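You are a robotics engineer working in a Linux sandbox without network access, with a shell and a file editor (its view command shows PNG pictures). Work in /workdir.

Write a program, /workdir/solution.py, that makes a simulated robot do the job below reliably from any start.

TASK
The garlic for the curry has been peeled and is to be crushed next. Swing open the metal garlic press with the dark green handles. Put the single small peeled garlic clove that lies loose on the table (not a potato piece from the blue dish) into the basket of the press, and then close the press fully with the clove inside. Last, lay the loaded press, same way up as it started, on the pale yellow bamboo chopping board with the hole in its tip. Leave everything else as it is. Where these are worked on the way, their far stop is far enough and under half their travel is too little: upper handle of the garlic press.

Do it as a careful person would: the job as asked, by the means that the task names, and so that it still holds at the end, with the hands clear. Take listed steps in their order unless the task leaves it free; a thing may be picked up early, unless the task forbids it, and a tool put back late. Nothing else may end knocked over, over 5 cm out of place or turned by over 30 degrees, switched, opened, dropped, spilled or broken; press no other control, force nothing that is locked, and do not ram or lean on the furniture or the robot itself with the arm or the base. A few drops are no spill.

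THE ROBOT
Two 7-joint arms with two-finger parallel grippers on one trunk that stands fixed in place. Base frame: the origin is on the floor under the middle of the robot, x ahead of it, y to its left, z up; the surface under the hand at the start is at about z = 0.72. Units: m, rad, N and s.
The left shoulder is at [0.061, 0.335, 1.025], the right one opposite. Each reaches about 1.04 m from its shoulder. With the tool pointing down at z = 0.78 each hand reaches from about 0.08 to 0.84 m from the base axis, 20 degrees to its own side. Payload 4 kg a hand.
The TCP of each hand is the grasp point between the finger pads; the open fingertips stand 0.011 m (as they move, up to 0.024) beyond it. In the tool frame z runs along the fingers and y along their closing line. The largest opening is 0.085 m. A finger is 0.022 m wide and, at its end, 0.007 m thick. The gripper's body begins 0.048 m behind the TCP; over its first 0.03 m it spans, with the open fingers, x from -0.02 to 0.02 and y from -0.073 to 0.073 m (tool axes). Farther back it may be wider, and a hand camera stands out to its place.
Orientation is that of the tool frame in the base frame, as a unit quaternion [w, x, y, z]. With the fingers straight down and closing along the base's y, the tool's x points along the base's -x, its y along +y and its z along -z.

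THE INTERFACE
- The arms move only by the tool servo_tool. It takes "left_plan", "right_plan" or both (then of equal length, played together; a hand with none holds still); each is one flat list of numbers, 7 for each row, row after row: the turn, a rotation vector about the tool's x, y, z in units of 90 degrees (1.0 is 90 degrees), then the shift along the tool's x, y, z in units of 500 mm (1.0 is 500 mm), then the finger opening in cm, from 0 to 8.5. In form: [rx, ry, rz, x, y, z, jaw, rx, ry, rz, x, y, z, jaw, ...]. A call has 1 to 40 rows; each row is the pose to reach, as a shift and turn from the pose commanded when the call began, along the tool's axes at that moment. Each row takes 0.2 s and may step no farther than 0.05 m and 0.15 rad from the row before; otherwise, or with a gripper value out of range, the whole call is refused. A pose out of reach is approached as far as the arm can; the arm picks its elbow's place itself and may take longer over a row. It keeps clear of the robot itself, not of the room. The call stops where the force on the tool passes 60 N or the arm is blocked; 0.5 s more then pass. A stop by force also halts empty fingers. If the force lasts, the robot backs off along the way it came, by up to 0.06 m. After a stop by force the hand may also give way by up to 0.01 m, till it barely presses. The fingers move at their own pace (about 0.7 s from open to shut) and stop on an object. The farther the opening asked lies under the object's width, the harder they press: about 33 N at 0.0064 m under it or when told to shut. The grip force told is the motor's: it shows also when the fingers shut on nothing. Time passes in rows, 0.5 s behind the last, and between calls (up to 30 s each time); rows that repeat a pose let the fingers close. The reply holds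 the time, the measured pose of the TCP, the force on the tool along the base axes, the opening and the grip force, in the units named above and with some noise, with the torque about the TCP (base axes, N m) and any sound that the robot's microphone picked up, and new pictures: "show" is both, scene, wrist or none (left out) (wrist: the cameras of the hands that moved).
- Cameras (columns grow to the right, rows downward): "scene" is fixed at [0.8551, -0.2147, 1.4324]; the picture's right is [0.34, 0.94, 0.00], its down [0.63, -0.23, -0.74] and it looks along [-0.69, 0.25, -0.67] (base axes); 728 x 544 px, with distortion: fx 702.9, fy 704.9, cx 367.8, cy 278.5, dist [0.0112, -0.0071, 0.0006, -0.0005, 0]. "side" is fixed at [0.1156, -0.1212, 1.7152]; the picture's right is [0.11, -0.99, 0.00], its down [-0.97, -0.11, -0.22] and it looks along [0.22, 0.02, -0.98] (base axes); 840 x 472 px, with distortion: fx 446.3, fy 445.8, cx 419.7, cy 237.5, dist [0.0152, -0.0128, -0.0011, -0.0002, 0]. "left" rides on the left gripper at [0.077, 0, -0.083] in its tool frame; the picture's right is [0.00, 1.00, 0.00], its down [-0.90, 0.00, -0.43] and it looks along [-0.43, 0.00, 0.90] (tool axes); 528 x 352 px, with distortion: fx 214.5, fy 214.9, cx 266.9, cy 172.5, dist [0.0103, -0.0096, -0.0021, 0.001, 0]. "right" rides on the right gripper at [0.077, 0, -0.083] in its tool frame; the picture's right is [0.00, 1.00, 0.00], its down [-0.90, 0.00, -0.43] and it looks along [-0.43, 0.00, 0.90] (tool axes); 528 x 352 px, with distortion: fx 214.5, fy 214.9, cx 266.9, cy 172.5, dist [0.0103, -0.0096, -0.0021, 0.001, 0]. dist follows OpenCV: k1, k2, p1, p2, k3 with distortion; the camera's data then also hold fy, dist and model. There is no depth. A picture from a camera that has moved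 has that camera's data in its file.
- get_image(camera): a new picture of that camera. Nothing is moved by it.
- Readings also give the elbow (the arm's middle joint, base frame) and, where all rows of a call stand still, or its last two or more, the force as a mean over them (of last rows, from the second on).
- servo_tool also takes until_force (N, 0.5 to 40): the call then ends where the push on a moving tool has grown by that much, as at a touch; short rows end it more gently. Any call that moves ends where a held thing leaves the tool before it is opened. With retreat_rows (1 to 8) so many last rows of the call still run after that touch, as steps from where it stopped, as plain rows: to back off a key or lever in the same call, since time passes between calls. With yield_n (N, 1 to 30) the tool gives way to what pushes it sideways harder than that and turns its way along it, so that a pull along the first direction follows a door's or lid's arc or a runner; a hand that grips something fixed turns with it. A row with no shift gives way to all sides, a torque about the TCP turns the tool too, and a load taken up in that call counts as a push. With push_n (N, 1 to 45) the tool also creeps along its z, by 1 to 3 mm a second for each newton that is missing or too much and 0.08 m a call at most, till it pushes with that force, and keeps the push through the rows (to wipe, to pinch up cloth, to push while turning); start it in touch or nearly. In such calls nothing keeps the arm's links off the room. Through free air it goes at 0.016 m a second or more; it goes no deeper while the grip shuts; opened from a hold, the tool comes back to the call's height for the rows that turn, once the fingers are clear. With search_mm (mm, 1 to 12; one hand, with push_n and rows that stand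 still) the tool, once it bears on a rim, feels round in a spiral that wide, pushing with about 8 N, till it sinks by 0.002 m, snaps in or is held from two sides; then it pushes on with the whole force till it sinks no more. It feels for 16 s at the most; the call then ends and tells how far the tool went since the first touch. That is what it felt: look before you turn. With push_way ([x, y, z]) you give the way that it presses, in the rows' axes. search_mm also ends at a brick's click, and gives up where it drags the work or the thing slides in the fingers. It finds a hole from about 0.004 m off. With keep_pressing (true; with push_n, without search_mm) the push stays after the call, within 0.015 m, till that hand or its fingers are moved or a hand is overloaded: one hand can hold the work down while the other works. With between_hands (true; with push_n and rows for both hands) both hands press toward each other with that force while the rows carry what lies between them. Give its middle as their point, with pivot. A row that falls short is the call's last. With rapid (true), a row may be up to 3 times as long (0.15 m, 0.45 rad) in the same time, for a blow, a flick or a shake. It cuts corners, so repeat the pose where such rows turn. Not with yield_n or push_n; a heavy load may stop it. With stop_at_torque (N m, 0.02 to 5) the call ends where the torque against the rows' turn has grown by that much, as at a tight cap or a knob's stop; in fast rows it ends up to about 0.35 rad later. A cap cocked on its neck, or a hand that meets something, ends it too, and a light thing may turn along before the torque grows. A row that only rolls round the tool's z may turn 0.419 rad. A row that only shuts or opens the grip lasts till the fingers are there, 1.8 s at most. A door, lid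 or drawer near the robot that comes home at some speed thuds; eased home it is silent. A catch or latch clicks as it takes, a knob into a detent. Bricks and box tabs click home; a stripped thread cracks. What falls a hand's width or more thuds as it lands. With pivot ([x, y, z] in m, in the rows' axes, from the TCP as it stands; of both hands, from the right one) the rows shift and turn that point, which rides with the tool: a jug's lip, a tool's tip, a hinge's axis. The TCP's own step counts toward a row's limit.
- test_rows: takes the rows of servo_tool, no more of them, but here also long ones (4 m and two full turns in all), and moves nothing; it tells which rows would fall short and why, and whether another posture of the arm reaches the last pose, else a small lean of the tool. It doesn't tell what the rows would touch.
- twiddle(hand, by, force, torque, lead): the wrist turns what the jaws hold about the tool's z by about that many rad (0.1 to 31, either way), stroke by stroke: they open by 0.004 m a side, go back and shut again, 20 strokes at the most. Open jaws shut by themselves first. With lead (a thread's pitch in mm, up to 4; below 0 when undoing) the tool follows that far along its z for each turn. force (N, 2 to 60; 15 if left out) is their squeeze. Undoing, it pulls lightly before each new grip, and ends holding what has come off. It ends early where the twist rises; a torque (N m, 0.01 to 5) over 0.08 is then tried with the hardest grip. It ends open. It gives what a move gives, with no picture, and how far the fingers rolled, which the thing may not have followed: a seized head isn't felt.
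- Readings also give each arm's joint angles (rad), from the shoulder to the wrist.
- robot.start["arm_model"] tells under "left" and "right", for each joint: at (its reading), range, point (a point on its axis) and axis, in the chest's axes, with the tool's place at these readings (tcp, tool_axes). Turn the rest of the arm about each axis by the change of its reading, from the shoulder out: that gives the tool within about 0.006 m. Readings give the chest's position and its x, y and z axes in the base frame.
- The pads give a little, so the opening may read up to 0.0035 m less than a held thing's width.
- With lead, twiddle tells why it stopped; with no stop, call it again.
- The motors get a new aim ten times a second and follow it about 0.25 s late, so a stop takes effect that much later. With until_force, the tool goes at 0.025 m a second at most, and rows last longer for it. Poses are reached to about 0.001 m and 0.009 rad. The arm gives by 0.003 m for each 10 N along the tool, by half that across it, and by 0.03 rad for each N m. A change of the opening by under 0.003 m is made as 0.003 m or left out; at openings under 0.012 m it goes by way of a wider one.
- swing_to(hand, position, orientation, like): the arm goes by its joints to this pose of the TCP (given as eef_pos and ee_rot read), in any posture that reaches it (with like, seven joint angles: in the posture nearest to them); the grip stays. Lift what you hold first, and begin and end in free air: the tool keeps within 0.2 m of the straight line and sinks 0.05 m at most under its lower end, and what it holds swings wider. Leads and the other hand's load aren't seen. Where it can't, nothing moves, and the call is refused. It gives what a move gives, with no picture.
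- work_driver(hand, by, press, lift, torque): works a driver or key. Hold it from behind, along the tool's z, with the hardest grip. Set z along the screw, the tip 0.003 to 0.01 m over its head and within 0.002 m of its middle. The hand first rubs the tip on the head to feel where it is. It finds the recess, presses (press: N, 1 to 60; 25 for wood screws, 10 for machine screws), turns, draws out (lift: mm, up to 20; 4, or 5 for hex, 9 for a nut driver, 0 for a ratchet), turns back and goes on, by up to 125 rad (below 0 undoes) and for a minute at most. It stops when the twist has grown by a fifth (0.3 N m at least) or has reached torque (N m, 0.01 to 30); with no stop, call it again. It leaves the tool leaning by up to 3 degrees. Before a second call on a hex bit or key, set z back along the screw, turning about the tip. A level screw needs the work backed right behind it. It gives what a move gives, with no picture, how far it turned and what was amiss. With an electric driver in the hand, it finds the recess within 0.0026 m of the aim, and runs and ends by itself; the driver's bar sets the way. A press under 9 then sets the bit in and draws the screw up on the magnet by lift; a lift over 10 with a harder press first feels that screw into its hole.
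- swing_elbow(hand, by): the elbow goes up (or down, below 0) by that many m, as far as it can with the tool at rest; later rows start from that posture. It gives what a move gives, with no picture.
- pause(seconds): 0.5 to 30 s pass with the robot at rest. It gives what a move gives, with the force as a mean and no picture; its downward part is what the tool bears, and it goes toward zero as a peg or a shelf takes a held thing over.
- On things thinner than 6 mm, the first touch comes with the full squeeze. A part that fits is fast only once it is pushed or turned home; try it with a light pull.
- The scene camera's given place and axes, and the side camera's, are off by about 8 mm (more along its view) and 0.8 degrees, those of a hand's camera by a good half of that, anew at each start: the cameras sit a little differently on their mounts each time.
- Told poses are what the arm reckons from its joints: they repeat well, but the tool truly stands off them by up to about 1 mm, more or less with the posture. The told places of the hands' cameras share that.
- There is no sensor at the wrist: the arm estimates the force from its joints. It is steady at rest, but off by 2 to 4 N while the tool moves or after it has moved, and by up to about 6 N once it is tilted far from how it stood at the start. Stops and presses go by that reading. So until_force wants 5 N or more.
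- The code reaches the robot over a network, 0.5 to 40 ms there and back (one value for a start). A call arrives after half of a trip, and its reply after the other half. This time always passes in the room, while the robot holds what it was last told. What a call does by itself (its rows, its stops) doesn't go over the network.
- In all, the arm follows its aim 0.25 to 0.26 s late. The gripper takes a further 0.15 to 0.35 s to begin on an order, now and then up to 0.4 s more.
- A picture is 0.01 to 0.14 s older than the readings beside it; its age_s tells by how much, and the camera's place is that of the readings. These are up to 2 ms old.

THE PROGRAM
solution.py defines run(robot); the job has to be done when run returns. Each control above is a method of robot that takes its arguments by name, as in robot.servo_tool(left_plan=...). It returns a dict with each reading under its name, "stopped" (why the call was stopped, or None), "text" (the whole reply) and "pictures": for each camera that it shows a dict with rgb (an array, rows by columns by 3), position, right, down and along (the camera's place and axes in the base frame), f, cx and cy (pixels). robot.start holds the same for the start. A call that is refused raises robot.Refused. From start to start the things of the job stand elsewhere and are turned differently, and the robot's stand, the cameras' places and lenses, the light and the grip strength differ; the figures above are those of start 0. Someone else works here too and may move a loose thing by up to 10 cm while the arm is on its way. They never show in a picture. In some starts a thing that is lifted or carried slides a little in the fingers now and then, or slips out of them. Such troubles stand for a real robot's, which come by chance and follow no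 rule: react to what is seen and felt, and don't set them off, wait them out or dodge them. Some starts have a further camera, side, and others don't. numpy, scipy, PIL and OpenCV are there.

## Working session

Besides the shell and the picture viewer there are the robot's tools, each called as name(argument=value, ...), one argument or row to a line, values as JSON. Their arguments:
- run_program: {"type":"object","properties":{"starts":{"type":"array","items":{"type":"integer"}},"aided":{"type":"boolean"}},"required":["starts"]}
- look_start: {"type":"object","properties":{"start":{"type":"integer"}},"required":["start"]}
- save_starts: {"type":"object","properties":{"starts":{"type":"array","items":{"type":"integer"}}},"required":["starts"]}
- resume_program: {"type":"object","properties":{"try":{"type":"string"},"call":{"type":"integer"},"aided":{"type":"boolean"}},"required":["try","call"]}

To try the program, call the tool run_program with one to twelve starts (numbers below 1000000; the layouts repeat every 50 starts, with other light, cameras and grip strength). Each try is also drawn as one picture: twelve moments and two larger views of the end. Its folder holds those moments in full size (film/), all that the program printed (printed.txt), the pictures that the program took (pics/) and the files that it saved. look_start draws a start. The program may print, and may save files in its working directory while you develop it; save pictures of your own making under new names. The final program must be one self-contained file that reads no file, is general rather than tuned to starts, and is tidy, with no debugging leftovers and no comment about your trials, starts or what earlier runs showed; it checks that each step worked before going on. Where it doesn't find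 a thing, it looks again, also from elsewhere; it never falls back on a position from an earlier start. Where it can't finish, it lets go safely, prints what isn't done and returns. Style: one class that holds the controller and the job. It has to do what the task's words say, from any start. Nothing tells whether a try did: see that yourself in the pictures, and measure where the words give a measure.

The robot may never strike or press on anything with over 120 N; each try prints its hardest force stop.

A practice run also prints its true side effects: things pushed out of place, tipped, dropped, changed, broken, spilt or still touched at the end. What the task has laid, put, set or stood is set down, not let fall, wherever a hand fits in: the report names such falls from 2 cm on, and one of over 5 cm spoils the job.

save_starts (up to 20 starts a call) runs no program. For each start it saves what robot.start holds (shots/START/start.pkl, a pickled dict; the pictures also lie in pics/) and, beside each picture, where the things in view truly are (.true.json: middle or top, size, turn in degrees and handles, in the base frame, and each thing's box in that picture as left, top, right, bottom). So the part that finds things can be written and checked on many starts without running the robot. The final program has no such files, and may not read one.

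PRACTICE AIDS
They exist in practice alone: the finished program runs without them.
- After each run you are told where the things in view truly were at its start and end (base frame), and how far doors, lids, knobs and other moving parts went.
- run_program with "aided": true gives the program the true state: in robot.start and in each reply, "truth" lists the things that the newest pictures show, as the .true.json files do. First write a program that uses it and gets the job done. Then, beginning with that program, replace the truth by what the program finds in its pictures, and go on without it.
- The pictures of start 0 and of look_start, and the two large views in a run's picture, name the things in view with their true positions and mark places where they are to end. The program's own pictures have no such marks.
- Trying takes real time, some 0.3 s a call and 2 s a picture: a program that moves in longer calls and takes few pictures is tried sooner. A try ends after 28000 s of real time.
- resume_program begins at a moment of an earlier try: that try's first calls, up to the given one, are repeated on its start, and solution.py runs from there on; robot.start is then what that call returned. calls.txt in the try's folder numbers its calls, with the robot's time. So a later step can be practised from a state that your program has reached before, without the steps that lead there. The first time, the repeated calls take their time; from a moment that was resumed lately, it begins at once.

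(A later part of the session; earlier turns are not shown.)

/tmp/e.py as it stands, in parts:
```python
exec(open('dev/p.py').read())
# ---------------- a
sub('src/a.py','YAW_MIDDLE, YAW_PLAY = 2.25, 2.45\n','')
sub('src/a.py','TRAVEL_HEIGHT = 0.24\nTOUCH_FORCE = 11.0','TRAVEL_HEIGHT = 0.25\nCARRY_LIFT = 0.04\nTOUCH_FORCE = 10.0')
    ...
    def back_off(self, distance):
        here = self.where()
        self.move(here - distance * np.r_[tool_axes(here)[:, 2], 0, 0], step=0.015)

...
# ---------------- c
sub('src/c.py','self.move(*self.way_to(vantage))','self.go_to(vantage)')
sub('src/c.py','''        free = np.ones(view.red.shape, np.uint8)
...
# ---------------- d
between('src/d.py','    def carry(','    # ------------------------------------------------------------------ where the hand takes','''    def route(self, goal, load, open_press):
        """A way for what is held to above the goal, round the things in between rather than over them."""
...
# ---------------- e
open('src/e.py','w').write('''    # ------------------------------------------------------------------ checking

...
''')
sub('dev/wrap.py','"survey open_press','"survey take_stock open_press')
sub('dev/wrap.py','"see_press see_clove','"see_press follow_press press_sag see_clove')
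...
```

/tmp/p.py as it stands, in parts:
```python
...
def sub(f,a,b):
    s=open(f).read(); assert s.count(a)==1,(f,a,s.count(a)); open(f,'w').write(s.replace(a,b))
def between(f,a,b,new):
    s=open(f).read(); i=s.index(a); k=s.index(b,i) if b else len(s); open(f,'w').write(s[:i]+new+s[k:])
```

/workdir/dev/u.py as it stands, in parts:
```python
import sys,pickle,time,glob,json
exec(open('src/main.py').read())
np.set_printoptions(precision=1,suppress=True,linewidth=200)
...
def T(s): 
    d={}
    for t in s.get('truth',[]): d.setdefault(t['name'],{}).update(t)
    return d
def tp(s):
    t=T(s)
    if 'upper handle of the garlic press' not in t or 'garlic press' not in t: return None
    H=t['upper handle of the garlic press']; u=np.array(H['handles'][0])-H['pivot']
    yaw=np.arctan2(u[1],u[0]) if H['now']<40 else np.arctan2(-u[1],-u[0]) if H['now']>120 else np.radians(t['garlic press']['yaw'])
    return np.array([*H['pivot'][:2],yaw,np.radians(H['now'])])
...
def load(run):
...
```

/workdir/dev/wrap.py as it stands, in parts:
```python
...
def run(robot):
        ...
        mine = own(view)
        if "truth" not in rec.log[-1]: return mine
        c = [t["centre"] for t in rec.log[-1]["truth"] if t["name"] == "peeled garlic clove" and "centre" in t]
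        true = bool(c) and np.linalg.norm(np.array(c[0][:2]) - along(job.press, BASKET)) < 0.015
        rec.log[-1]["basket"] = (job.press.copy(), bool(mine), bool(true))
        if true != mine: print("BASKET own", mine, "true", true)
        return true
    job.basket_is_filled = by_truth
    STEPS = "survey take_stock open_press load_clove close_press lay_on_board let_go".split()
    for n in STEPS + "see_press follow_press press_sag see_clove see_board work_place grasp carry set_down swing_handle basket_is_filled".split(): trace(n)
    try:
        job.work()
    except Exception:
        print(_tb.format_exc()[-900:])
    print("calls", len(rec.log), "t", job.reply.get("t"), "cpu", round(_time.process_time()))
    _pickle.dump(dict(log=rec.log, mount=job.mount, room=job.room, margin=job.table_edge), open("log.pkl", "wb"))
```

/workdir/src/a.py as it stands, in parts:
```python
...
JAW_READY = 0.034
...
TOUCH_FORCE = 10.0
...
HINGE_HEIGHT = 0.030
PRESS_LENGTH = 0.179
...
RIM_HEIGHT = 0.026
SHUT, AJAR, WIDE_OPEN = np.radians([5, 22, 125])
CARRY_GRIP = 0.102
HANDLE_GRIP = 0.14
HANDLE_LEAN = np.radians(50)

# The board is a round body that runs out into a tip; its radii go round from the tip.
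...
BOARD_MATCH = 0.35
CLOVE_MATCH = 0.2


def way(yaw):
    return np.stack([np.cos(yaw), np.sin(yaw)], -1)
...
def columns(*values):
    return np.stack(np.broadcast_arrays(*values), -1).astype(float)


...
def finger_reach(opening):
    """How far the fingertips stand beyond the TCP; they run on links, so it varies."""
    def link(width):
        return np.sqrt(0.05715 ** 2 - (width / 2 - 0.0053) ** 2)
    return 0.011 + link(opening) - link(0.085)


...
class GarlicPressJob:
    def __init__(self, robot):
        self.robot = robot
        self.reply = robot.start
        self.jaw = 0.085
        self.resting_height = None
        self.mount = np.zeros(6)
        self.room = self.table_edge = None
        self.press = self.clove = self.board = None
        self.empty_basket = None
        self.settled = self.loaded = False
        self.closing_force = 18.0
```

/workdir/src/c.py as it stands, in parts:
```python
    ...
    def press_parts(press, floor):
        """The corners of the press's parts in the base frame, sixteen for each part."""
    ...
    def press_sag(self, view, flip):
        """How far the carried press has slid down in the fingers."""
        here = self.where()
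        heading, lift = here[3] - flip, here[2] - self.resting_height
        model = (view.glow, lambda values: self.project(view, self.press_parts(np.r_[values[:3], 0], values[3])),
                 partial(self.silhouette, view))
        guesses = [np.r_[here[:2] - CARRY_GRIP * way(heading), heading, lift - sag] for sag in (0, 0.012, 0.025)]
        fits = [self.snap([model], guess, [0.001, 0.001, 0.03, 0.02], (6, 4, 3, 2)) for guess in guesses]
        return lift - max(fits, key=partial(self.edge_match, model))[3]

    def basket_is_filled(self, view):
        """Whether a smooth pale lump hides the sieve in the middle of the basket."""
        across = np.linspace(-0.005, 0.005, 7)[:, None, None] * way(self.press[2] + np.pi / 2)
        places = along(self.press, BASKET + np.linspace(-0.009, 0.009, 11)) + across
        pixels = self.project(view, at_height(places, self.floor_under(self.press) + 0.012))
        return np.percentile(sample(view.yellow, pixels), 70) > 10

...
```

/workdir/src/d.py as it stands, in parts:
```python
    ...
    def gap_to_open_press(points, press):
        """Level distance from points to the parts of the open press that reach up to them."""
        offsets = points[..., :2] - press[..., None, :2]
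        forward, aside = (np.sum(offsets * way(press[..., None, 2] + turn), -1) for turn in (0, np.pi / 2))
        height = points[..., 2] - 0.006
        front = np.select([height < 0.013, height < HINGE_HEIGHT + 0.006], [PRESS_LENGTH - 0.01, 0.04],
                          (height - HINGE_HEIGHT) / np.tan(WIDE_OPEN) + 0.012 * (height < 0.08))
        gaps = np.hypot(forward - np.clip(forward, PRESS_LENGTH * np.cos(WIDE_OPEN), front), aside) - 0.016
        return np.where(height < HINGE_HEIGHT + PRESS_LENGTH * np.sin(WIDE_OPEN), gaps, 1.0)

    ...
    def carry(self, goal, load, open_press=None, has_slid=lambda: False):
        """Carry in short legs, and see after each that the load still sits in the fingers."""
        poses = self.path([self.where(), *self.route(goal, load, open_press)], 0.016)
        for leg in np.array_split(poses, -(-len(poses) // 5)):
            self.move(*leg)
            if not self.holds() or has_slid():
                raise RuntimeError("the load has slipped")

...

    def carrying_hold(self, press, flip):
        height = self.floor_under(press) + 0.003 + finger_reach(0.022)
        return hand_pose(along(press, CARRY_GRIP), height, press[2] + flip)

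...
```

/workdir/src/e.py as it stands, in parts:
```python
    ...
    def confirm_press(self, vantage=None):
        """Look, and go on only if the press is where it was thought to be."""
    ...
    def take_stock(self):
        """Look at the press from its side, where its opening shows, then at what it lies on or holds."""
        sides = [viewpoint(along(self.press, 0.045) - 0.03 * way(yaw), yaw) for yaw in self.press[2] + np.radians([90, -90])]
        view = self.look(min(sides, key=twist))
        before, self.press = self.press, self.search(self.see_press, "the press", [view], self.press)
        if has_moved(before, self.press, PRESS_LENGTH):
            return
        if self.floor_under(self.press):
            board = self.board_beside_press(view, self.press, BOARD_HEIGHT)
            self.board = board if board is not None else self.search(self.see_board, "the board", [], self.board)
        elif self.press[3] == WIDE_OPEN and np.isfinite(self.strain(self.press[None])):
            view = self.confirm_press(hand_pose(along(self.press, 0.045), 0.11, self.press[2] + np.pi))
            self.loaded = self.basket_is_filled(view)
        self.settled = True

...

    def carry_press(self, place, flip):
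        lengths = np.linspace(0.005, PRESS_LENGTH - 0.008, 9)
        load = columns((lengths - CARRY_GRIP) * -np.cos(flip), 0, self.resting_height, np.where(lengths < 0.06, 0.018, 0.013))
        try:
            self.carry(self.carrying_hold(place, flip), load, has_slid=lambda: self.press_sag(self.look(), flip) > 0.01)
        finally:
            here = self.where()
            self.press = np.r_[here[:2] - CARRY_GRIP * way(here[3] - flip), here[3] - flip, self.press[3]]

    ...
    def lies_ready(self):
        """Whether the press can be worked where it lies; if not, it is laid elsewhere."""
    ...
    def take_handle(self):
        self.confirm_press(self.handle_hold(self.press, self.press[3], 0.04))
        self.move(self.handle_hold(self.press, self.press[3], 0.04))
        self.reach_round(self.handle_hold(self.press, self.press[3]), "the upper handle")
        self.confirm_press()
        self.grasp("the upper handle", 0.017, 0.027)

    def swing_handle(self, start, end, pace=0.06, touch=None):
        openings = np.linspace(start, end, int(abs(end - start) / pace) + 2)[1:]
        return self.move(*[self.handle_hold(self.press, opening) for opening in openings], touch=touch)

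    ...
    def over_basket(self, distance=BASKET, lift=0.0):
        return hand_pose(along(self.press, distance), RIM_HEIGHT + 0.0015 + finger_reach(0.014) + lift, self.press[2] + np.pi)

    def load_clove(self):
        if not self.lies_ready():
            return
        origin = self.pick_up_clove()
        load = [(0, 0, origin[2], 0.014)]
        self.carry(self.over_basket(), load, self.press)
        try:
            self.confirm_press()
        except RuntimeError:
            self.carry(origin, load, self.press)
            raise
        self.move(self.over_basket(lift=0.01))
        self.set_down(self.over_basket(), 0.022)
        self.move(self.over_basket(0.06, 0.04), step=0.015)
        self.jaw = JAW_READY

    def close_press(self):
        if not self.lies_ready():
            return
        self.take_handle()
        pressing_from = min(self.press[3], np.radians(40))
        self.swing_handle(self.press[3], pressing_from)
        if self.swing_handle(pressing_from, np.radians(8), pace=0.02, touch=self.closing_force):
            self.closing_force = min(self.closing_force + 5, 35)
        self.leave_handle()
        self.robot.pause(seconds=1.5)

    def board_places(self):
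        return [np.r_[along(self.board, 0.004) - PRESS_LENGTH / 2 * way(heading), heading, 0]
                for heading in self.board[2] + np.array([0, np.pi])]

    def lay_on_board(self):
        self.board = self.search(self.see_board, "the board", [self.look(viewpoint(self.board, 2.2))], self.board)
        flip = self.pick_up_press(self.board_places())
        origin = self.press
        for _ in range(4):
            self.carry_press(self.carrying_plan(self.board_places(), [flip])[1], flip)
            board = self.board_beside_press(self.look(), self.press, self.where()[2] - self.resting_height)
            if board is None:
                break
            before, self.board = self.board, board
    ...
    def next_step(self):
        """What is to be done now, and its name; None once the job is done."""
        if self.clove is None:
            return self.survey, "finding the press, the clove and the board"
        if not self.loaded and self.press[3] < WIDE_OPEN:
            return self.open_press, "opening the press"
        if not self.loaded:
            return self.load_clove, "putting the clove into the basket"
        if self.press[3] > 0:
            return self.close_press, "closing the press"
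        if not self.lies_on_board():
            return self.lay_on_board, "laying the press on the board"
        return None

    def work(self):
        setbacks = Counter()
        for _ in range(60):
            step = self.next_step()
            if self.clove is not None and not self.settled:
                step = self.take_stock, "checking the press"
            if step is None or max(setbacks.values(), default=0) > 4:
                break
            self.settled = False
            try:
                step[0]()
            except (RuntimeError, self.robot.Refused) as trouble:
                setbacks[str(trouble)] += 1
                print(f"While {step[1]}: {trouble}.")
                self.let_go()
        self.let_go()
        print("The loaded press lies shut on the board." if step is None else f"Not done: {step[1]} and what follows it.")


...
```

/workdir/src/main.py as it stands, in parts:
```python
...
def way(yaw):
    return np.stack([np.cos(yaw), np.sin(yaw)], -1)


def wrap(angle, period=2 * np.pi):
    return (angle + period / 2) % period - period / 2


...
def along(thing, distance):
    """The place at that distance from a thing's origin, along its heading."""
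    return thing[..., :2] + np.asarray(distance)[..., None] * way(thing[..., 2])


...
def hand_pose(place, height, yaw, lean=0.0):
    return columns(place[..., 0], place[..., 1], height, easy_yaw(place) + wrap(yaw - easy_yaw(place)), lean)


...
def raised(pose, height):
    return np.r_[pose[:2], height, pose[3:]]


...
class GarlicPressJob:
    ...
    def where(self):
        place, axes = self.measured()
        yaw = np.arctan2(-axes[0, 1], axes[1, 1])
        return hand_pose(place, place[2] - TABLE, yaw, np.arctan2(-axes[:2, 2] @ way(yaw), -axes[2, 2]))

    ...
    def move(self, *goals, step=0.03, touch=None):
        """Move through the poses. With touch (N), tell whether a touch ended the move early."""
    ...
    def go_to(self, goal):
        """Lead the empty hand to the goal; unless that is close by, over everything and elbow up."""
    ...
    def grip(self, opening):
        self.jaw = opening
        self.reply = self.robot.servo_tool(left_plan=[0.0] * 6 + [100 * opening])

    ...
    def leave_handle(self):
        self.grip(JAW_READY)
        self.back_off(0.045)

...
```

```bash
cd /workdir; cat > /tmp/q.py <<'E'
exec(open('dev/u.py').read())
L=pickle.load(open(sys.argv[1]+'/log.pkl','rb')); L=L['log'] if isinstance(L,dict) else L
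for n in range(int(sys.argv[2]),min(len(L),int(sys.argv[3]))):
    s=L[n]; t=T(s)
    if s.get('call')!='get_image' and len(sys.argv)<5: continue
    c=t.get('peeled garlic clove'); p=tp(s)
    if c and p is not None:
        d=np.array(c['centre'][:2])-p[:2]
        print(n,s.get('t'),'uvz',(1e3*np.array([d@way(p[2]),d@way(p[2]+np.pi/2),c['centre'][2]-.72])),'relyaw',round(np.degrees(wrap(np.radians(c['yaw'])-p[2],np.pi))),'tilt',c.get('tilt'),'open',np.degrees(p[3]).round(1), s['left_ft_force'])
E
python3 /tmp/q.py runs/028_start2 66 130; python3 - <<'E'
exec(open('/workdir/dev/u.py').read().replace("src/main.py","/workdir/src/main.py"))
L=pickle.load(open('/workdir/runs/028_start2/log.pkl','rb'))['log']
for k,v in T(L[98]).items():
    if 'garlic' in k: print(k,v)
E
```

```text
71 None uvz [25.7  0.4 71. ] relyaw 1 tilt 7 open 125.0 [-1.1, -0.2, -0.9]
78 None uvz [33.   0.2 11. ] relyaw -16 tilt 168 open 125.0 [-0.1, 0.6, -0.5]
81 None uvz [33.   0.2 11. ] relyaw -16 tilt 168 open 125.0 [0.5, 0.7, 0.6]
85 None uvz [33.   0.2 11. ] relyaw -16 tilt 168 open 125.0 [1.7, 1.4, 0.2]
88 None uvz [33.   0.2 11. ] relyaw -16 tilt 168 open 125.0 [3.4, 2.2, 0.4]
98 None uvz [33.   0.3 11. ] relyaw -15 tilt 172 open 14.4 [0.8, 0.0, -1.2]
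101 None uvz [33.   0.3 11. ] relyaw -15 tilt 172 open 14.4 [-1.2, -0.1, -1.6]
104 None uvz [33.   0.3 11. ] relyaw -15 tilt 172 open 14.4 [-2.6, -1.4, 0.3]
114 None uvz [32.5  2.1 11. ] relyaw -15 tilt 173 open 14.3 [-1.0, -0.1, -0.2]
117 None uvz [32.5  2.1 11. ] relyaw -15 tilt 173 open 14.3 [-2.4, -0.5, -1.8]
120 None uvz [32.5  2.1 11. ] relyaw -15 tilt 173 open 14.3 [-1.7, -0.7, 0.8]
upper handle of the garlic press {'name': 'upper handle of the garlic press', 'centre': [0.38, 0.026, 0.776], 'handles': [[0.368, -0.022, 0.79]], 'moves': 'turns', 'axis': [-0.97, 0.25, 0.0], 'pivot': [0.404, 0.116, 0.75], 'now': 14.4, 'shut_open': [0.0, 125.0]}
peeled garlic clove {'name': 'peeled garlic clove', 'centre': [0.396, 0.084, 0.731], 'size': [0.027, 0.015, 0.011], 'yaw': 60.0, 'tilt': 172, 'foot_top_z': [0.723, 0.738]}
basket of the garlic press {'name': 'basket of the garlic press', 'top': [0.397, 0.089, 0.726], 'size': [0.037, 0.025], 'yaw': -105.0}
garlic press {'name': 'garlic press', 'centre': [0.382, 0.033, 0.738], 'size': [0.184, 0.032, 0.036], 'yaw': -105.0, 'tilt': 0, 'foot_top_z': [0.72, 0.756]}
```

```bash
cd /workdir; for r in 010 011 012; do echo == $r; cut -c1-150 runs/${r}_start0/printed.txt | head -45; done; tail -4 runs/017_start0/calls.txt;  grep -n "100.1\|108.3" runs/01[0-7]_start0/calls.txt
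```

```text
== 010
over press [0.359, -0.06, 0.738] 163.0 0 piv [0.441, -0.085, 0.75] -0.0 clove [0.233, -0.169, 0.725] -69.0 | w 0.0425 0.1 F [0.9, 0.0, -0.2] q [1.054,
gripped press [0.359, -0.059, 0.738] 163.0 0 piv [0.441, -0.085, 0.75] -0.0 clove [0.233, -0.169, 0.725] -69.0 | w 0.0227 33.3 F [-1.6, 0.3, -1.8] q [
turned press [0.359, 0.003, 0.768] -110.0 0 piv [0.389, 0.083, 0.78] -0.0 clove [0.233, -0.169, 0.725] -69.0 | w 0.0227 32.5 F [-1.7, 0.3, -1.0] q [1.
placed press [0.36, 0.002, 0.738] -110.0 0 piv [0.389, 0.083, 0.75] -0.0 clove [0.233, -0.169, 0.725] -69.0 | w 0.0425 0.1 F [-1.7, -0.9, 0.0] q [1.27
pre press [0.36, 0.002, 0.738] -110.0 0 piv [0.389, 0.083, 0.75] -0.0 clove [0.233, -0.169, 0.725] -69.0 | w 0.0425 0.1 F [-0.1, -1.0, -1.1] q [1.581,
hgrip press [0.36, 0.002, 0.738] -110.0 0 piv [0.389, 0.083, 0.75] -0.0 clove [0.233, -0.169, 0.725] -69.0 | w 0.0227 32.4 F [-0.8, -0.6, 1.5] q [1.58
open41 press [0.361, 0.002, 0.739] -110.0 1 piv [0.391, 0.083, 0.752] 41.1 clove [0.233, -0.169, 0.725] -69.0 | w 0.0227 32.5 F [-2.1, 0.3, 0.8] q [1.
open82 press [0.36, 0.005, 0.738] -111.0 0 piv [0.391, 0.085, 0.75] 81.2 clove [0.233, -0.169, 0.725] -69.0 | w 0.0227 32.8 F [-1.2, 1.3, -1.5] q [0.5
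open123 press [0.36, 0.004, 0.738] -110.0 0 piv [0.39, 0.084, 0.75] 122.8 clove [0.233, -0.169, 0.725] -69.0 | w 0.0227 32.7 F [-1.3, 0.4, 2.1] q [-0.
let go press [0.36, 0.004, 0.738] -110.0 0 piv [0.39, 0.084, 0.75] 125.0 clove [0.233, -0.169, 0.725] -69.0 | w 0.0425 0.0 F [-2.3, -0.1, -1.0] q [-0.
back press [0.36, 0.004, 0.738] -110.0 0 piv [0.39, 0.084, 0.75] 125.0 clove [0.233, -0.169, 0.725] -69.0 | w 0.0425 0.0 F [-2.0, -0.4, -1.4] q [-0.15
up press [0.36, 0.004, 0.738] -110.0 0 piv [0.39, 0.084, 0.75] 125.0 clove [0.233, -0.169, 0.725] -69.0 | w 0.0425 0.0 F [0.5, -0.3, -1.2] q [0.826, 0
clove press [0.36, 0.004, 0.738] -110.0 0 piv [0.39, 0.084, 0.75] 125.0 clove [0.234, -0.169, 0.726] -66.0 | w 0.0145 20.7 F [0.3, 0.5, 0.6] q [1.225,
lifted press [0.36, 0.004, 0.738] -110.0 0 piv [0.39, 0.084, 0.75] 125.0 clove [0.233, -0.169, 0.786] -66.0 | w 0.0145 20.9 F [-1.2, 0.6, -1.6] q [1.2
over basket press [0.36, 0.004, 0.738] -110.0 0 piv [0.39, 0.084, 0.75] 125.0 clove [0.382, 0.058, 0.772] -102.0 | w 0.0145 20.3 F [1.3, 0.4, -0.2] q 
at rim press [0.36, 0.004, 0.738] -110.0 0 piv [0.39, 0.084, 0.75] 125.0 clove [0.382, 0.058, 0.753] -102.0 | w 0.0145 20.1 F [-0.6, 0.7, 0.5] q [0.55
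dropped press [0.36, 0.004, 0.738] -110.0 0 piv [0.39, 0.085, 0.75] 125.0 clove [0.381, 0.057, 0.732] -102.0 | w 0.022 0.1 F [0.0, 0.9, 0.0] q [0.557,
pre2 press [0.36, 0.004, 0.738] -110.0 0 piv [0.39, 0.085, 0.75] 125.0 clove [0.381, 0.057, 0.732] -102.0 | w 0.042 0.1 F [-1.9, 0.3, -1.4] q [-0.272,
regrip press [0.36, 0.004, 0.738] -110.0 0 piv [0.39, 0.085, 0.75] 125.0 clove [0.381, 0.057, 0.733] -102.0 | w 0.0227 32.7 F [-2.4, -0.4, -1.0] q [-0
close60 press [0.361, 0.004, 0.738] -110.0 0 piv [0.391, 0.085, 0.75] 59.4 clove [0.382, 0.057, 0.733] -102.0 | w 0.0227 32.8 F [-2.5, 1.1, 1.0] q [0.
close12 press [0.362, 0.002, 0.738] -110.0 0 piv [0.391, 0.083, 0.75] 21.6 clove [0.381, 0.055, 0.732] -100.0 | w 0.0227 32.6 F [1.4, 1.9, 17.0] q [1.
close4 press [0.363, 0.002, 0.738] -110.0 0 piv [0.392, 0.082, 0.75] 15.3 clove [0.382, 0.054, 0.73] -100.0 | w 0.0232 32.7 F [-1.8, 3.8, 25.9] q [1.5
close0 press [0.363, 0.001, 0.739] -110.0 1 piv [0.392, 0.082, 0.752] 12.5 clove [0.381, 0.053, 0.732] -100.0 | w 0.0232 32.3 F [-3.5, 6.9, 35.7] q [1
close-1 press [0.363, 0.001, 0.74] -110.0 1 piv [0.393, 0.081, 0.754] 12.1 clove [0.383, 0.05, 0.733] -97.0 | w 0.0232 32.8 F [-3.8, 5.5, 41.1] q [1.5
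closed press [0.364, -0.006, 0.738] -111.0 0 piv [0.395, 0.074, 0.75] -0.0 clove [-12.581, 79.194, -99.994] -94.0 | w 0.0425 0.1 F [-0.7, 0.2, -1.8] q
gripped press [0.366, -0.007, 0.738] -111.0 1 piv [0.397, 0.073, 0.75] -0.0 clove [-12.581, 79.194, -99.994] -94.0 | w 0.0227 33.6 F [-0.3, -1.4, -0.8
end press [0.481, 0.21, 0.749] -111.0 4 piv [0.512, 0.29, 0.761] -0.0 clove [-12.581, 79.194, -99.994] -94.0 | w 0.0425 0.0 F [0.9, 0.0, -1.3] q [0.46
== 011
36 83.7 ang 35.8 tilt 0 clove u,v,z [28.  1. 12.] 76 [0.721, 0.744] F [-1.0, 0.6, 0.5] 
33 84.4 ang 33.3 tilt 0 clove u,v,z [28.  1. 12.] 75 [0.721, 0.743] F [-1.1, 1.0, 0.7] 
30 85.1 ang 30.6 tilt 0 clove u,v,z [29.  1. 12.] 71 [0.722, 0.742] F [0.6, 1.2, 3.8] 
28 85.8 ang 28.9 tilt 0 clove u,v,z [28.  1. 12.] 66 [0.723, 0.741] F [-0.4, 0.5, 4.9] 
26 86.5 ang 27.3 tilt 0 clove u,v,z [29.  1. 12.] 61 [0.722, 0.742] F [-1.5, 2.2, 7.5] 
rel 88.0 ang 17.8 tilt 0 clove u,v,z [35.  6. 12.] 5 [0.725, 0.738] F [0.2, 0.2, -0.5] 
wait 90.5 ang 17.8 tilt 0 clove u,v,z [35.  6. 12.] 5 [0.725, 0.738] F [0.3, 0.2, -0.5] 
wait 93.0 ang 17.8 tilt 0 clove u,v,z [35.  6. 12.] 5 [0.725, 0.738] F [0.2, 0.2, -0.7] 
wait 95.5 ang 17.8 tilt 0 clove u,v,z [35.  6. 12.] 5 [0.725, 0.738] F [0.2, 0.1, -0.5] 
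back 96.4 ang 17.8 tilt 0 clove u,v,z [35.  6. 12.] 5 [0.725, 0.738] F [0.6, -0.4, -0.3] 
wait 101.9 ang 17.8 tilt 0 clove u,v,z [35.  6. 12.] 5 [0.725, 0.738] F [0.5, -0.3, -0.1] 
wait 107.4 ang 17.8 tilt 0 clove u,v,z [35.  6. 12.] 5 [0.725, 0.738] F [0.6, -0.2, -0.2] 
wait 112.9 ang 17.8 tilt 0 clove u,v,z [35.  6. 12.] 5 [0.725, 0.738] F [0.5, -0.3, -0.3] 
wait 118.4 ang 17.8 tilt 0 clove u,v,z [35.  6. 12.] 5 [0.725, 0.738] F [0.7, -0.3, -0.3] 
== 012
36 83.7 ang 35.8 tilt 0 clove u,v,z [28.  1. 12.] 76 [0.721, 0.744] F [-1.0, 0.6, 0.5] 
28 84.4 ang 30.2 tilt 0 clove u,v,z [28.  1. 12.] 72 [0.722, 0.742] F [-1.4, 2.5, 8.5] 
   wait2 91.9 ang 29.7 tilt 0 clove u,v,z [28.  3. 12.] 61 [0.723, 0.742] F [-1.1, 2.0, 6.9] 
20 92.6 ang 23.9 tilt 0 clove u,v,z [27.  1. 11.] 59 [0.72, 0.742] F [0.3, 3.1, 17.2] 
   wait2 100.1 ang 20.4 tilt 0 clove u,v,z [34. -0. 12.] 3 [0.725, 0.738] F [2.2, -2.7, 2.5] 
17 100.8 ang 17.5 tilt 0 clove u,v,z [34.  1. 11.] 7 [0.724, 0.739] F [-0.1, 2.1, 0.7] 
   wait2 108.3 ang 17.2 tilt 0 clove u,v,z [35.  0. 11.] 5 [0.725, 0.738] F [0.4, 2.4, 0.7] 
14 109.0 ang 15.7 tilt 0 clove u,v,z [34. -0. 11.] 5 [0.724, 0.738] F [0.5, 3.8, 6.5] 
   wait2 116.5 ang 15.3 tilt 0 clove u,v,z [36.  0. 11.] 3 [0.725, 0.737] F [-0.2, 2.9, 4.4] 
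11 117.2 ang 14.3 tilt 0 clove u,v,z [36.  0. 11.] 3 [0.724, 0.737] F [0.3, 3.3, 11.2] 
   wait2 124.7 ang 13.4 tilt 0 clove u,v,z [39.  1. 11.] 2 [0.725, 0.737] F [0.6, 1.2, 7.7] 
8 125.4 ang 12.4 tilt 0 clove u,v,z [39.  1. 11.] 4 [0.724, 0.737] F [-0.9, 3.9, 16.2] 
   wait2 132.9 ang 12.0 tilt 0 clove u,v,z [41.  1. 10.] 3 [0.724, 0.737] F [-0.2, 2.2, 14.9] 
5 133.6 ang 11.4 tilt 0 clove u,v,z [41.  1. 10.] 4 [0.724, 0.737] F [-0.3, 4.0, 21.6] 
   wait2 141.1 ang 10.9 tilt 0 clove u,v,z [41.  0. 10.] 7 [0.723, 0.737] F [-0.2, 3.4, 20.0] 
2 141.8 ang 10.6 tilt 0 clove u,v,z [41.  0. 10.] 6 [0.723, 0.737] F [-0.9, 4.5, 25.1] 
   wait2 149.3 ang 10.9 tilt 0 clove u,v,z [41.  0. 10.] 4 [0.724, 0.737] F [-0.9, 4.0, 25.5] 
0 150.1 ang 10.8 tilt 0 clove u,v,z [42. -1. 10.] 4 [0.724, 0.737] F [-3.0, 1.3, 23.0] 
   wait2 157.6 ang 10.6 tilt 0 clove u,v,z [42. -1. 10.] 3 [0.724, 0.736] F [-1.4, -1.1, 19.9] 
-2 158.3 ang 9.7 tilt 0 clove u,v,z [42. -1. 10.] 4 [0.723, 0.736] F [-1.9, 1.5, 25.3] 
   wait2 165.8 ang 9.8 tilt 0 clove u,v,z [42. -1. 10.] 6 [0.723, 0.737] F [-3.2, 0.4, 27.6] 
54 103.2 s pause
55 104.2 s pause
56 105.1 s servo_tool
57 111.6 s pause
runs/012_start0/calls.txt:51:51 100.1 s pause
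runs/012_start0/calls.txt:55:55 108.3 s pause
runs/013_start0/calls.txt:51:51 100.1 s pause
runs/013_start0/calls.txt:55:55 108.3 s pause
runs/014_start0/calls.txt:51:51 100.1 s pause
runs/014_start0/calls.txt:55:55 108.3 s pause
runs/015_start0/calls.txt:51:51 100.1 s pause
runs/015_start0/calls.txt:55:55 108.3 s pause
runs/017_start0/calls.txt:51:51 100.1 s pause
```

```bash
cd /workdir; cat > /tmp/b.py <<'E'

def run(robot):
    j=GarlicPressJob(robot); j.jaw=0.012; j.press=np.array([.403,.1155,np.radians(255),0])
    def show(tag):
        r=robot.get_image(camera="left"); t={}
        for x in r['truth']: t.setdefault(x['name'],{}).update(x)
        q=j.reply; print(tag,q['t'],q['left_ft_force'],q['left_gripper_width'],'h',round(j.where()[2],4),'handle',t.get('upper handle of the garlic press',{}).get('now'),t.get('garlic press',{}).get('tilt'),t.get('garlic press',{}).get('centre'),t.get('peeled garlic clove',{}).get('centre'),(q['stopped'] or '')[:30],[l for l in q['text'].split('\n') if 'sound' in l or 'hear' in l])
        return t.get('upper handle of the garlic press',{}).get('now')
    j.leave_handle(); j.reply=robot.pause(seconds=2); show('left')
    top=hand_pose(along(j.press,0.15),0.13,j.press[2]+np.pi)
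    j.go_to(top); j.grip(0.0); show('over')
    for F in (10,14,17,20,24,28,34,40):
        j.move(raised(top,0.104))
        j.move(raised(top,0.05),step=0.003,touch=F); show('push %d'%F)
        j.reply=robot.pause(seconds=1); show('  held')
        j.move(raised(top,0.115)); j.reply=robot.pause(seconds=1.5)
        if show('  up')<3: break
E
cat src/main.py /tmp/b.py > solution.py
```

```text
(no output)
```

resume_program(
  try="028_start2",
  call=91,
  aided=true,
)

```text
start 2: the program ran to its end; ended at 227 s after 49 calls; force stops 0; side effects: none; picture: runs/030_start2/film.png
truly, at the start (base frame, m): upper handle of the garlic press middle [0.304, -0.06, 0.752], turned to -0.0 degrees (shut 0.0, open 125.0); peeled garlic clove middle [0.327, -0.182, 0.725], turned 66.0 degrees; basket of the garlic press top [0.312, 0.008, 0.726], turned -96.0 degrees; garlic press middle [0.306, -0.05, 0.738], turned -96.0 degrees; bamboo chopping board top [0.528, 0.139, 0.73], turned 90.0 degrees; small black dish middle [0.52, -0.235, 0.73], turned 90.0 degrees; block of curry roux middle [0.412, -0.221, 0.733], turned 90.0 degrees; block of curry roux middle [0.412, -0.259, 0.733], turned 90.0 degrees; block of curry roux middle [0.379, -0.221, 0.733], turned 90.0 degrees; roux tray middle [0.395, -0.24, 0.73], turned 90.0 degrees; block of curry roux middle [0.379, -0.259, 0.733], turned 90.0 degrees; piece of carrot middle [0.449, -0.354, 0.737], turned -25.0 degrees; dial middle [0.69, -0.235, 0.768], turned to 0.0 degrees (shut 0.0, open 355.0); piece of carrot middle [0.413, -0.345, 0.738], turned 109.0 degrees; bamboo chopping board middle [0.519, 0.149, 0.725], turned 116.0 degrees; piece of potato middle [0.583, -0.345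, 0.735], turned -87.0 degrees
truly, at the end (base frame, m): upper handle of the garlic press middle [0.38, 0.02, 0.752], turned to -0.0 degrees (shut 0.0, open 125.0); peeled garlic clove middle [-12.53, 79.146, -100.006], turned 59.0 degrees; basket of the garlic press top [0.396, 0.086, 0.726], turned -104.0 degrees; garlic press middle [0.383, 0.03, 0.738], turned -104.0 degrees; bamboo chopping board top [0.528, 0.139, 0.73], turned 90.0 degrees; peeled onion middle [0.36, 0.156, 0.749], turned 130.0 degrees; block of curry roux middle [0.379, -0.221, 0.733], turned 90.0 degrees; block of curry roux middle [0.412, -0.221, 0.733], turned 90.0 degrees; onion skin middle [0.58, -0.037, 0.751], turned 86.0 degrees; roux tray middle [0.395, -0.24, 0.73], turned 90.0 degrees; carrot peeling middle [0.59, 0.002, 0.746], turned 94.0 degrees; onion end middle [0.579, -0.09, 0.726], turned 110.0 degrees; onion skin middle [0.596, -0.018, 0.744], turned 90.0 degrees; block of curry roux middle [0.379, -0.259, 0.733], turned 90.0 degrees; carrot peeling middle [0.597, 0.011, 0.743], turned 91.0 degrees; bamboo chopping board middle [0.519, 0.149, 0.725], turned 116.0 degrees
truly, parts that move: upper handle of the garlic press turns from 0 (shut) to 125 (open) degrees: -0 at the start, -0 to 14.4 on the way, -0 at the end; dial turns from 0 (shut) to 355 (open) degrees: 0 at the start, 0 to 0 on the way, 0 at the end; rice cooker lid turns from 0 (shut) to 92 (open) degrees: -0 at the start, -0 to -0 on the way, -0 at the end
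left 174.0 [-0.7, 1.0, -2.4] 0.0344 h 0.0976 handle 14.4 0 [0.382, 0.033, 0.738] [0.396, 0.084, 0.731]  []
over 188.9 [-0.5, 0.8, 0.8] 0.0 h 0.1298 handle 14.4 0 [0.382, 0.033, 0.738] [0.396, 0.084, 0.731]  []
push 10 191.5 [-1.1, -0.4, 3.3] 0.0 h 0.1013 handle 12.7 0 [0.382, 0.032, 0.738] [0.396, 0.082, 0.73] stopped in row 6 (left hand):  []
  held 193.0 [-0.1, 0.3, 2.7] 0.0 h 0.1014 handle 12.8 0 [0.382, 0.032, 0.738] [0.397, 0.082, 0.73]  []
  up 196.0 [-0.1, 0.3, -1.3] 0.0 h 0.1127 handle 14.3 0 [0.382, 0.032, 0.738] [0.397, 0.082, 0.731]  []
push 14 198.8 [-1.6, 0.5, 5.3] 0.0 h 0.1004 handle 12.4 0 [0.382, 0.032, 0.738] [0.397, 0.082, 0.73] stopped in row 6 (left hand):  []
  held 200.4 [-1.6, 0.9, 4.7] 0.0 h 0.1005 handle 12.4 0 [0.382, 0.032, 0.738] [0.397, 0.082, 0.73]  []
  up 203.4 [0.2, 0.8, -2.2] 0.0 h 0.1117 handle 14.3 0 [0.382, 0.032, 0.738] [0.397, 0.082, 0.731]  []
push 17 206.3 [-0.8, 1.7, 6.1] 0.0 h 0.0999 handle 12.3 0 [0.382, 0.032, 0.738] [0.397, 0.082, 0.73] stopped in row 7 (left hand):  []
  held 207.9 [-1.0, 0.6, 4.7] 0.0 h 0.1003 handle 12.4 0 [0.382, 0.032, 0.738] [0.397, 0.082, 0.73]  []
  up 210.9 [1.3, -0.4, -3.3] 0.0 h 0.1118 handle 14.3 0 [0.382, 0.032, 0.738] [0.397, 0.082, 0.731]  []
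push 20 214.1 [-1.3, 1.2, 7.0] 0.0 h 0.0991 handle 12.1 0 [0.382, 0.03, 0.738] [0.397, 0.081, 0.73] stopped in row 9 (left hand):  []
  held 215.7 [-0.9, 0.5, 7.0] 0.0 h 0.0993 handle 12.1 0 [0.382, 0.03, 0.738] [0.397, 0.081, 0.73]  []
  up 218.7 [0.9, 1.1, -2.7] 0.0 h 0.1105 handle 14.2 0 [0.382, 0.03, 0.738] [0.397, 0.081, 0.731]  []
push 24 222.1 [-0.5, 2.1, 8.6] 0.0 h 0.0983 handle 11.8 0 [0.383, 0.03, 0.738] [0.397, 0.081, 0.73] stopped in row 10 (left hand): []
  held 223.7 [-0.4, 0.6, 9.2] 0.0 h 0.0983 handle 11.8 0 [0.383, 0.03, 0.738] [0.397, 0.08, 0.73]  []
  up 226.7 [0.0, 1.2, -1.9] 0.0 h 0.1098 handle -0.0 0 [0.383, 0.03, 0.738] [-12.53, 79.146, -100.006]  []
```

```bash
cd /workdir; cat > /tmp/e1.py <<'E'
exec(open('dev/p.py').read())
sub('src/a.py','''        self.empty_basket = None
        self.settled = self.loaded = False
        self.closing_force = 18.0
''','''        self.settled = self.loaded = self.crushed = False
        self.crushing_force = 32.0
''')
sub('src/a.py','HANDLE_GRIP = 0.14\n','HANDLE_GRIP = 0.14\nHANDLE_PUSH = 0.15\n')
sub('src/c.py','self.press_parts(np.r_[values[:3], 0], values[3])','self.press_parts(np.r_[values[:3], opening], values[3])')
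sub('src/c.py','heading, lift = here[3] - flip, here[2] - self.resting_height\n','heading, lift, opening = here[3] - flip, here[2] - self.resting_height, self.press[3]\n')
sub('src/d.py','height < HINGE_HEIGHT + 0.006]','height < RIM_HEIGHT + 0.002]')
sub('src/d.py','''    def carrying_hold(self''','''    def on_handle(self, opening):
        """The hand with its shut fingertips on top of the upper handle at that opening."""
        height = HINGE_HEIGHT + HANDLE_PUSH * np.sin(opening) + (0.008 + 0.011 * np.sin(opening)) / np.cos(opening)
        return hand_pose(along(self.press, HANDLE_PUSH * np.cos(opening)), height + finger_reach(0), self.press[2] + np.pi)

    def carrying_hold(self''')
sub('src/e.py','''            self.loaded = self.basket_is_filled(view)
''','''            self.loaded, self.crushed = self.basket_is_filled(view), False
        if self.press[3] == 0:
            self.loaded = self.crushed
''')
between('src/e.py','    def carry_press(','        try:','''    def carry_press(self, place, flip):
        lengths = np.tile(np.linspace(0.005, PRESS_LENGTH - 0.008, 9), 2)
        openings = np.repeat([0, self.press[3]], 9)
        load = columns((CARRY_GRIP - lengths * np.cos(openings)) * np.cos(flip), 0,
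                       self.resting_height - lengths * np.sin(openings), np.where(lengths < 0.06, 0.018, 0.013))
''')
sub('src/e.py','''        self.carry(self.over_basket(), load, self.press)
''','''        self.carry(self.over_basket(0.05), load, self.press)
''')
sub('src/e.py','''        self.move(self.over_basket(lift=0.01))
''','''        self.move(raised(self.over_basket(), self.where()[2]), self.over_basket(lift=0.01), step=0.016)
''')
between('src/e.py','    def close_press(','    def board_places','''    def close_press(self):
        """Swing the upper handle down until its plunger is about to rest on the clove."""
        if self.lies_ready():
            self.take_handle()
            self.swing_handle(self.press[3], 2 * AJAR)
            self.swing_handle(2 * AJAR, AJAR, pace=0.03, touch=TOUCH_FORCE)
            self.leave_handle()

    def crush_clove(self):
        """Press the handle down from above. A clove in the basket resists before the press is shut."""
        for height in (0.08, 0.03):
            top = self.on_handle(self.press[3])
            self.confirm_press(raised(top, top[2] + height))
        self.grip(0.0)
        arc = [self.on_handle(opening) for opening in np.linspace(self.press[3], -0.06, 12)]
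        self.move(raised(arc[0], arc[0][2] + 0.008))
        if not self.move(*arc, step=0.004, touch=self.crushing_force):
            raise RuntimeError("the fingers missed the upper handle")
        self.crushed |= self.where()[2] > self.on_handle(SHUT)[2]
        self.crushing_force = 40.0
        self.back_off(0.05)
        self.jaw = JAW_READY

''')
sub('src/e.py','''        if self.press[3] > 0:
            return self.close_press, "closing the press"
''','''        if self.press[3] > 2 * AJAR:
            return self.close_press, "closing the press"
        if self.press[3] > 0:
            return self.crush_clove, "pressing the handle home"
''')
between('src/e.py','    def work(self)','\n\ndef run','''    def attempt(self, step, name):
        try:
            step()
            return True
        except (RuntimeError, ValueError, self.robot.Refused) as trouble:
            print(f"While {name}: {trouble}.")
            return False

    def work(self):
        attempts = Counter()
        while (step := self.next_step()) and attempts[step] < ATTEMPTS.get(step[1], 8):
            pass
''')
between('src/e.py','    def work(self)','\n\ndef run','''    def work(self):
        attempts = Counter()
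        step = self.next_step()
        while step and attempts[step] < ATTEMPTS:
            attempts[step] += 1
            self.settled = False
            if not self.attempt(*step):
                self.attempt(self.let_go, "letting go")
            if self.settled:
                attempts[step] = 0
            step = self.next_step()
        self.attempt(self.let_go, "letting go")
        print(f"Not done: {step[1]} and what follows it." if step else "The loaded press lies shut on the board.")
''')
sub('src/e.py','''        if not self.loaded and self.press[3] < WIDE_OPEN:''','''        if not self.settled:
            return self.take_stock, "checking the press"
        if not self.loaded and self.press[3] < WIDE_OPEN:''')
sub('src/a.py','CLOVE_MATCH = 0.2\n','CLOVE_MATCH = 0.2\n\nATTEMPTS = 8\n')
sub('dev/wrap.py','close_press lay_on_board','close_press crush_clove lay_on_board')
E
python3 /tmp/e1.py && bash build.sh && python3 -c "import ast;ast.parse(open('solution.py').read())"; tail -50 src/e.py
```

```text
            before, self.board = self.board, board
            if not has_moved(before, board, 0.05):
                self.put_down_press(flip)
                return
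        self.carry_press(origin, flip)
        raise RuntimeError("the board is not where it was")

    def next_step(self):
        """What is to be done now, and its name; None once the job is done."""
        if self.clove is None:
            return self.survey, "finding the press, the clove and the board"
        if not self.settled:
            return self.take_stock, "checking the press"
        if not self.loaded and self.press[3] < WIDE_OPEN:
            return self.open_press, "opening the press"
        if not self.loaded:
            return self.load_clove, "putting the clove into the basket"
        if self.press[3] > 2 * AJAR:
            return self.close_press, "closing the press"
        if self.press[3] > 0:
            return self.crush_clove, "pressing the handle home"
        if not self.lies_on_board():
            return self.lay_on_board, "laying the press on the board"
        return None

    def attempt(self, step, name):
        try:
            step()
            return True
        except (RuntimeError, ValueError, self.robot.Refused) as trouble:
            print(f"While {name}: {trouble}.")
            return False

    def work(self):
        attempts = Counter()
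        step = self.next_step()
        while step and attempts[step] < ATTEMPTS:
            attempts[step] += 1
            self.settled = False
            if not self.attempt(*step):
                self.attempt(self.let_go, "letting go")
            if self.settled:
                attempts[step] = 0
            step = self.next_step()
        self.attempt(self.let_go, "letting go")
        print(f"Not done: {step[1]} and what follows it." if step else "The loaded press lies shut on the board.")


def run(robot):
    GarlicPressJob(robot).work()
```

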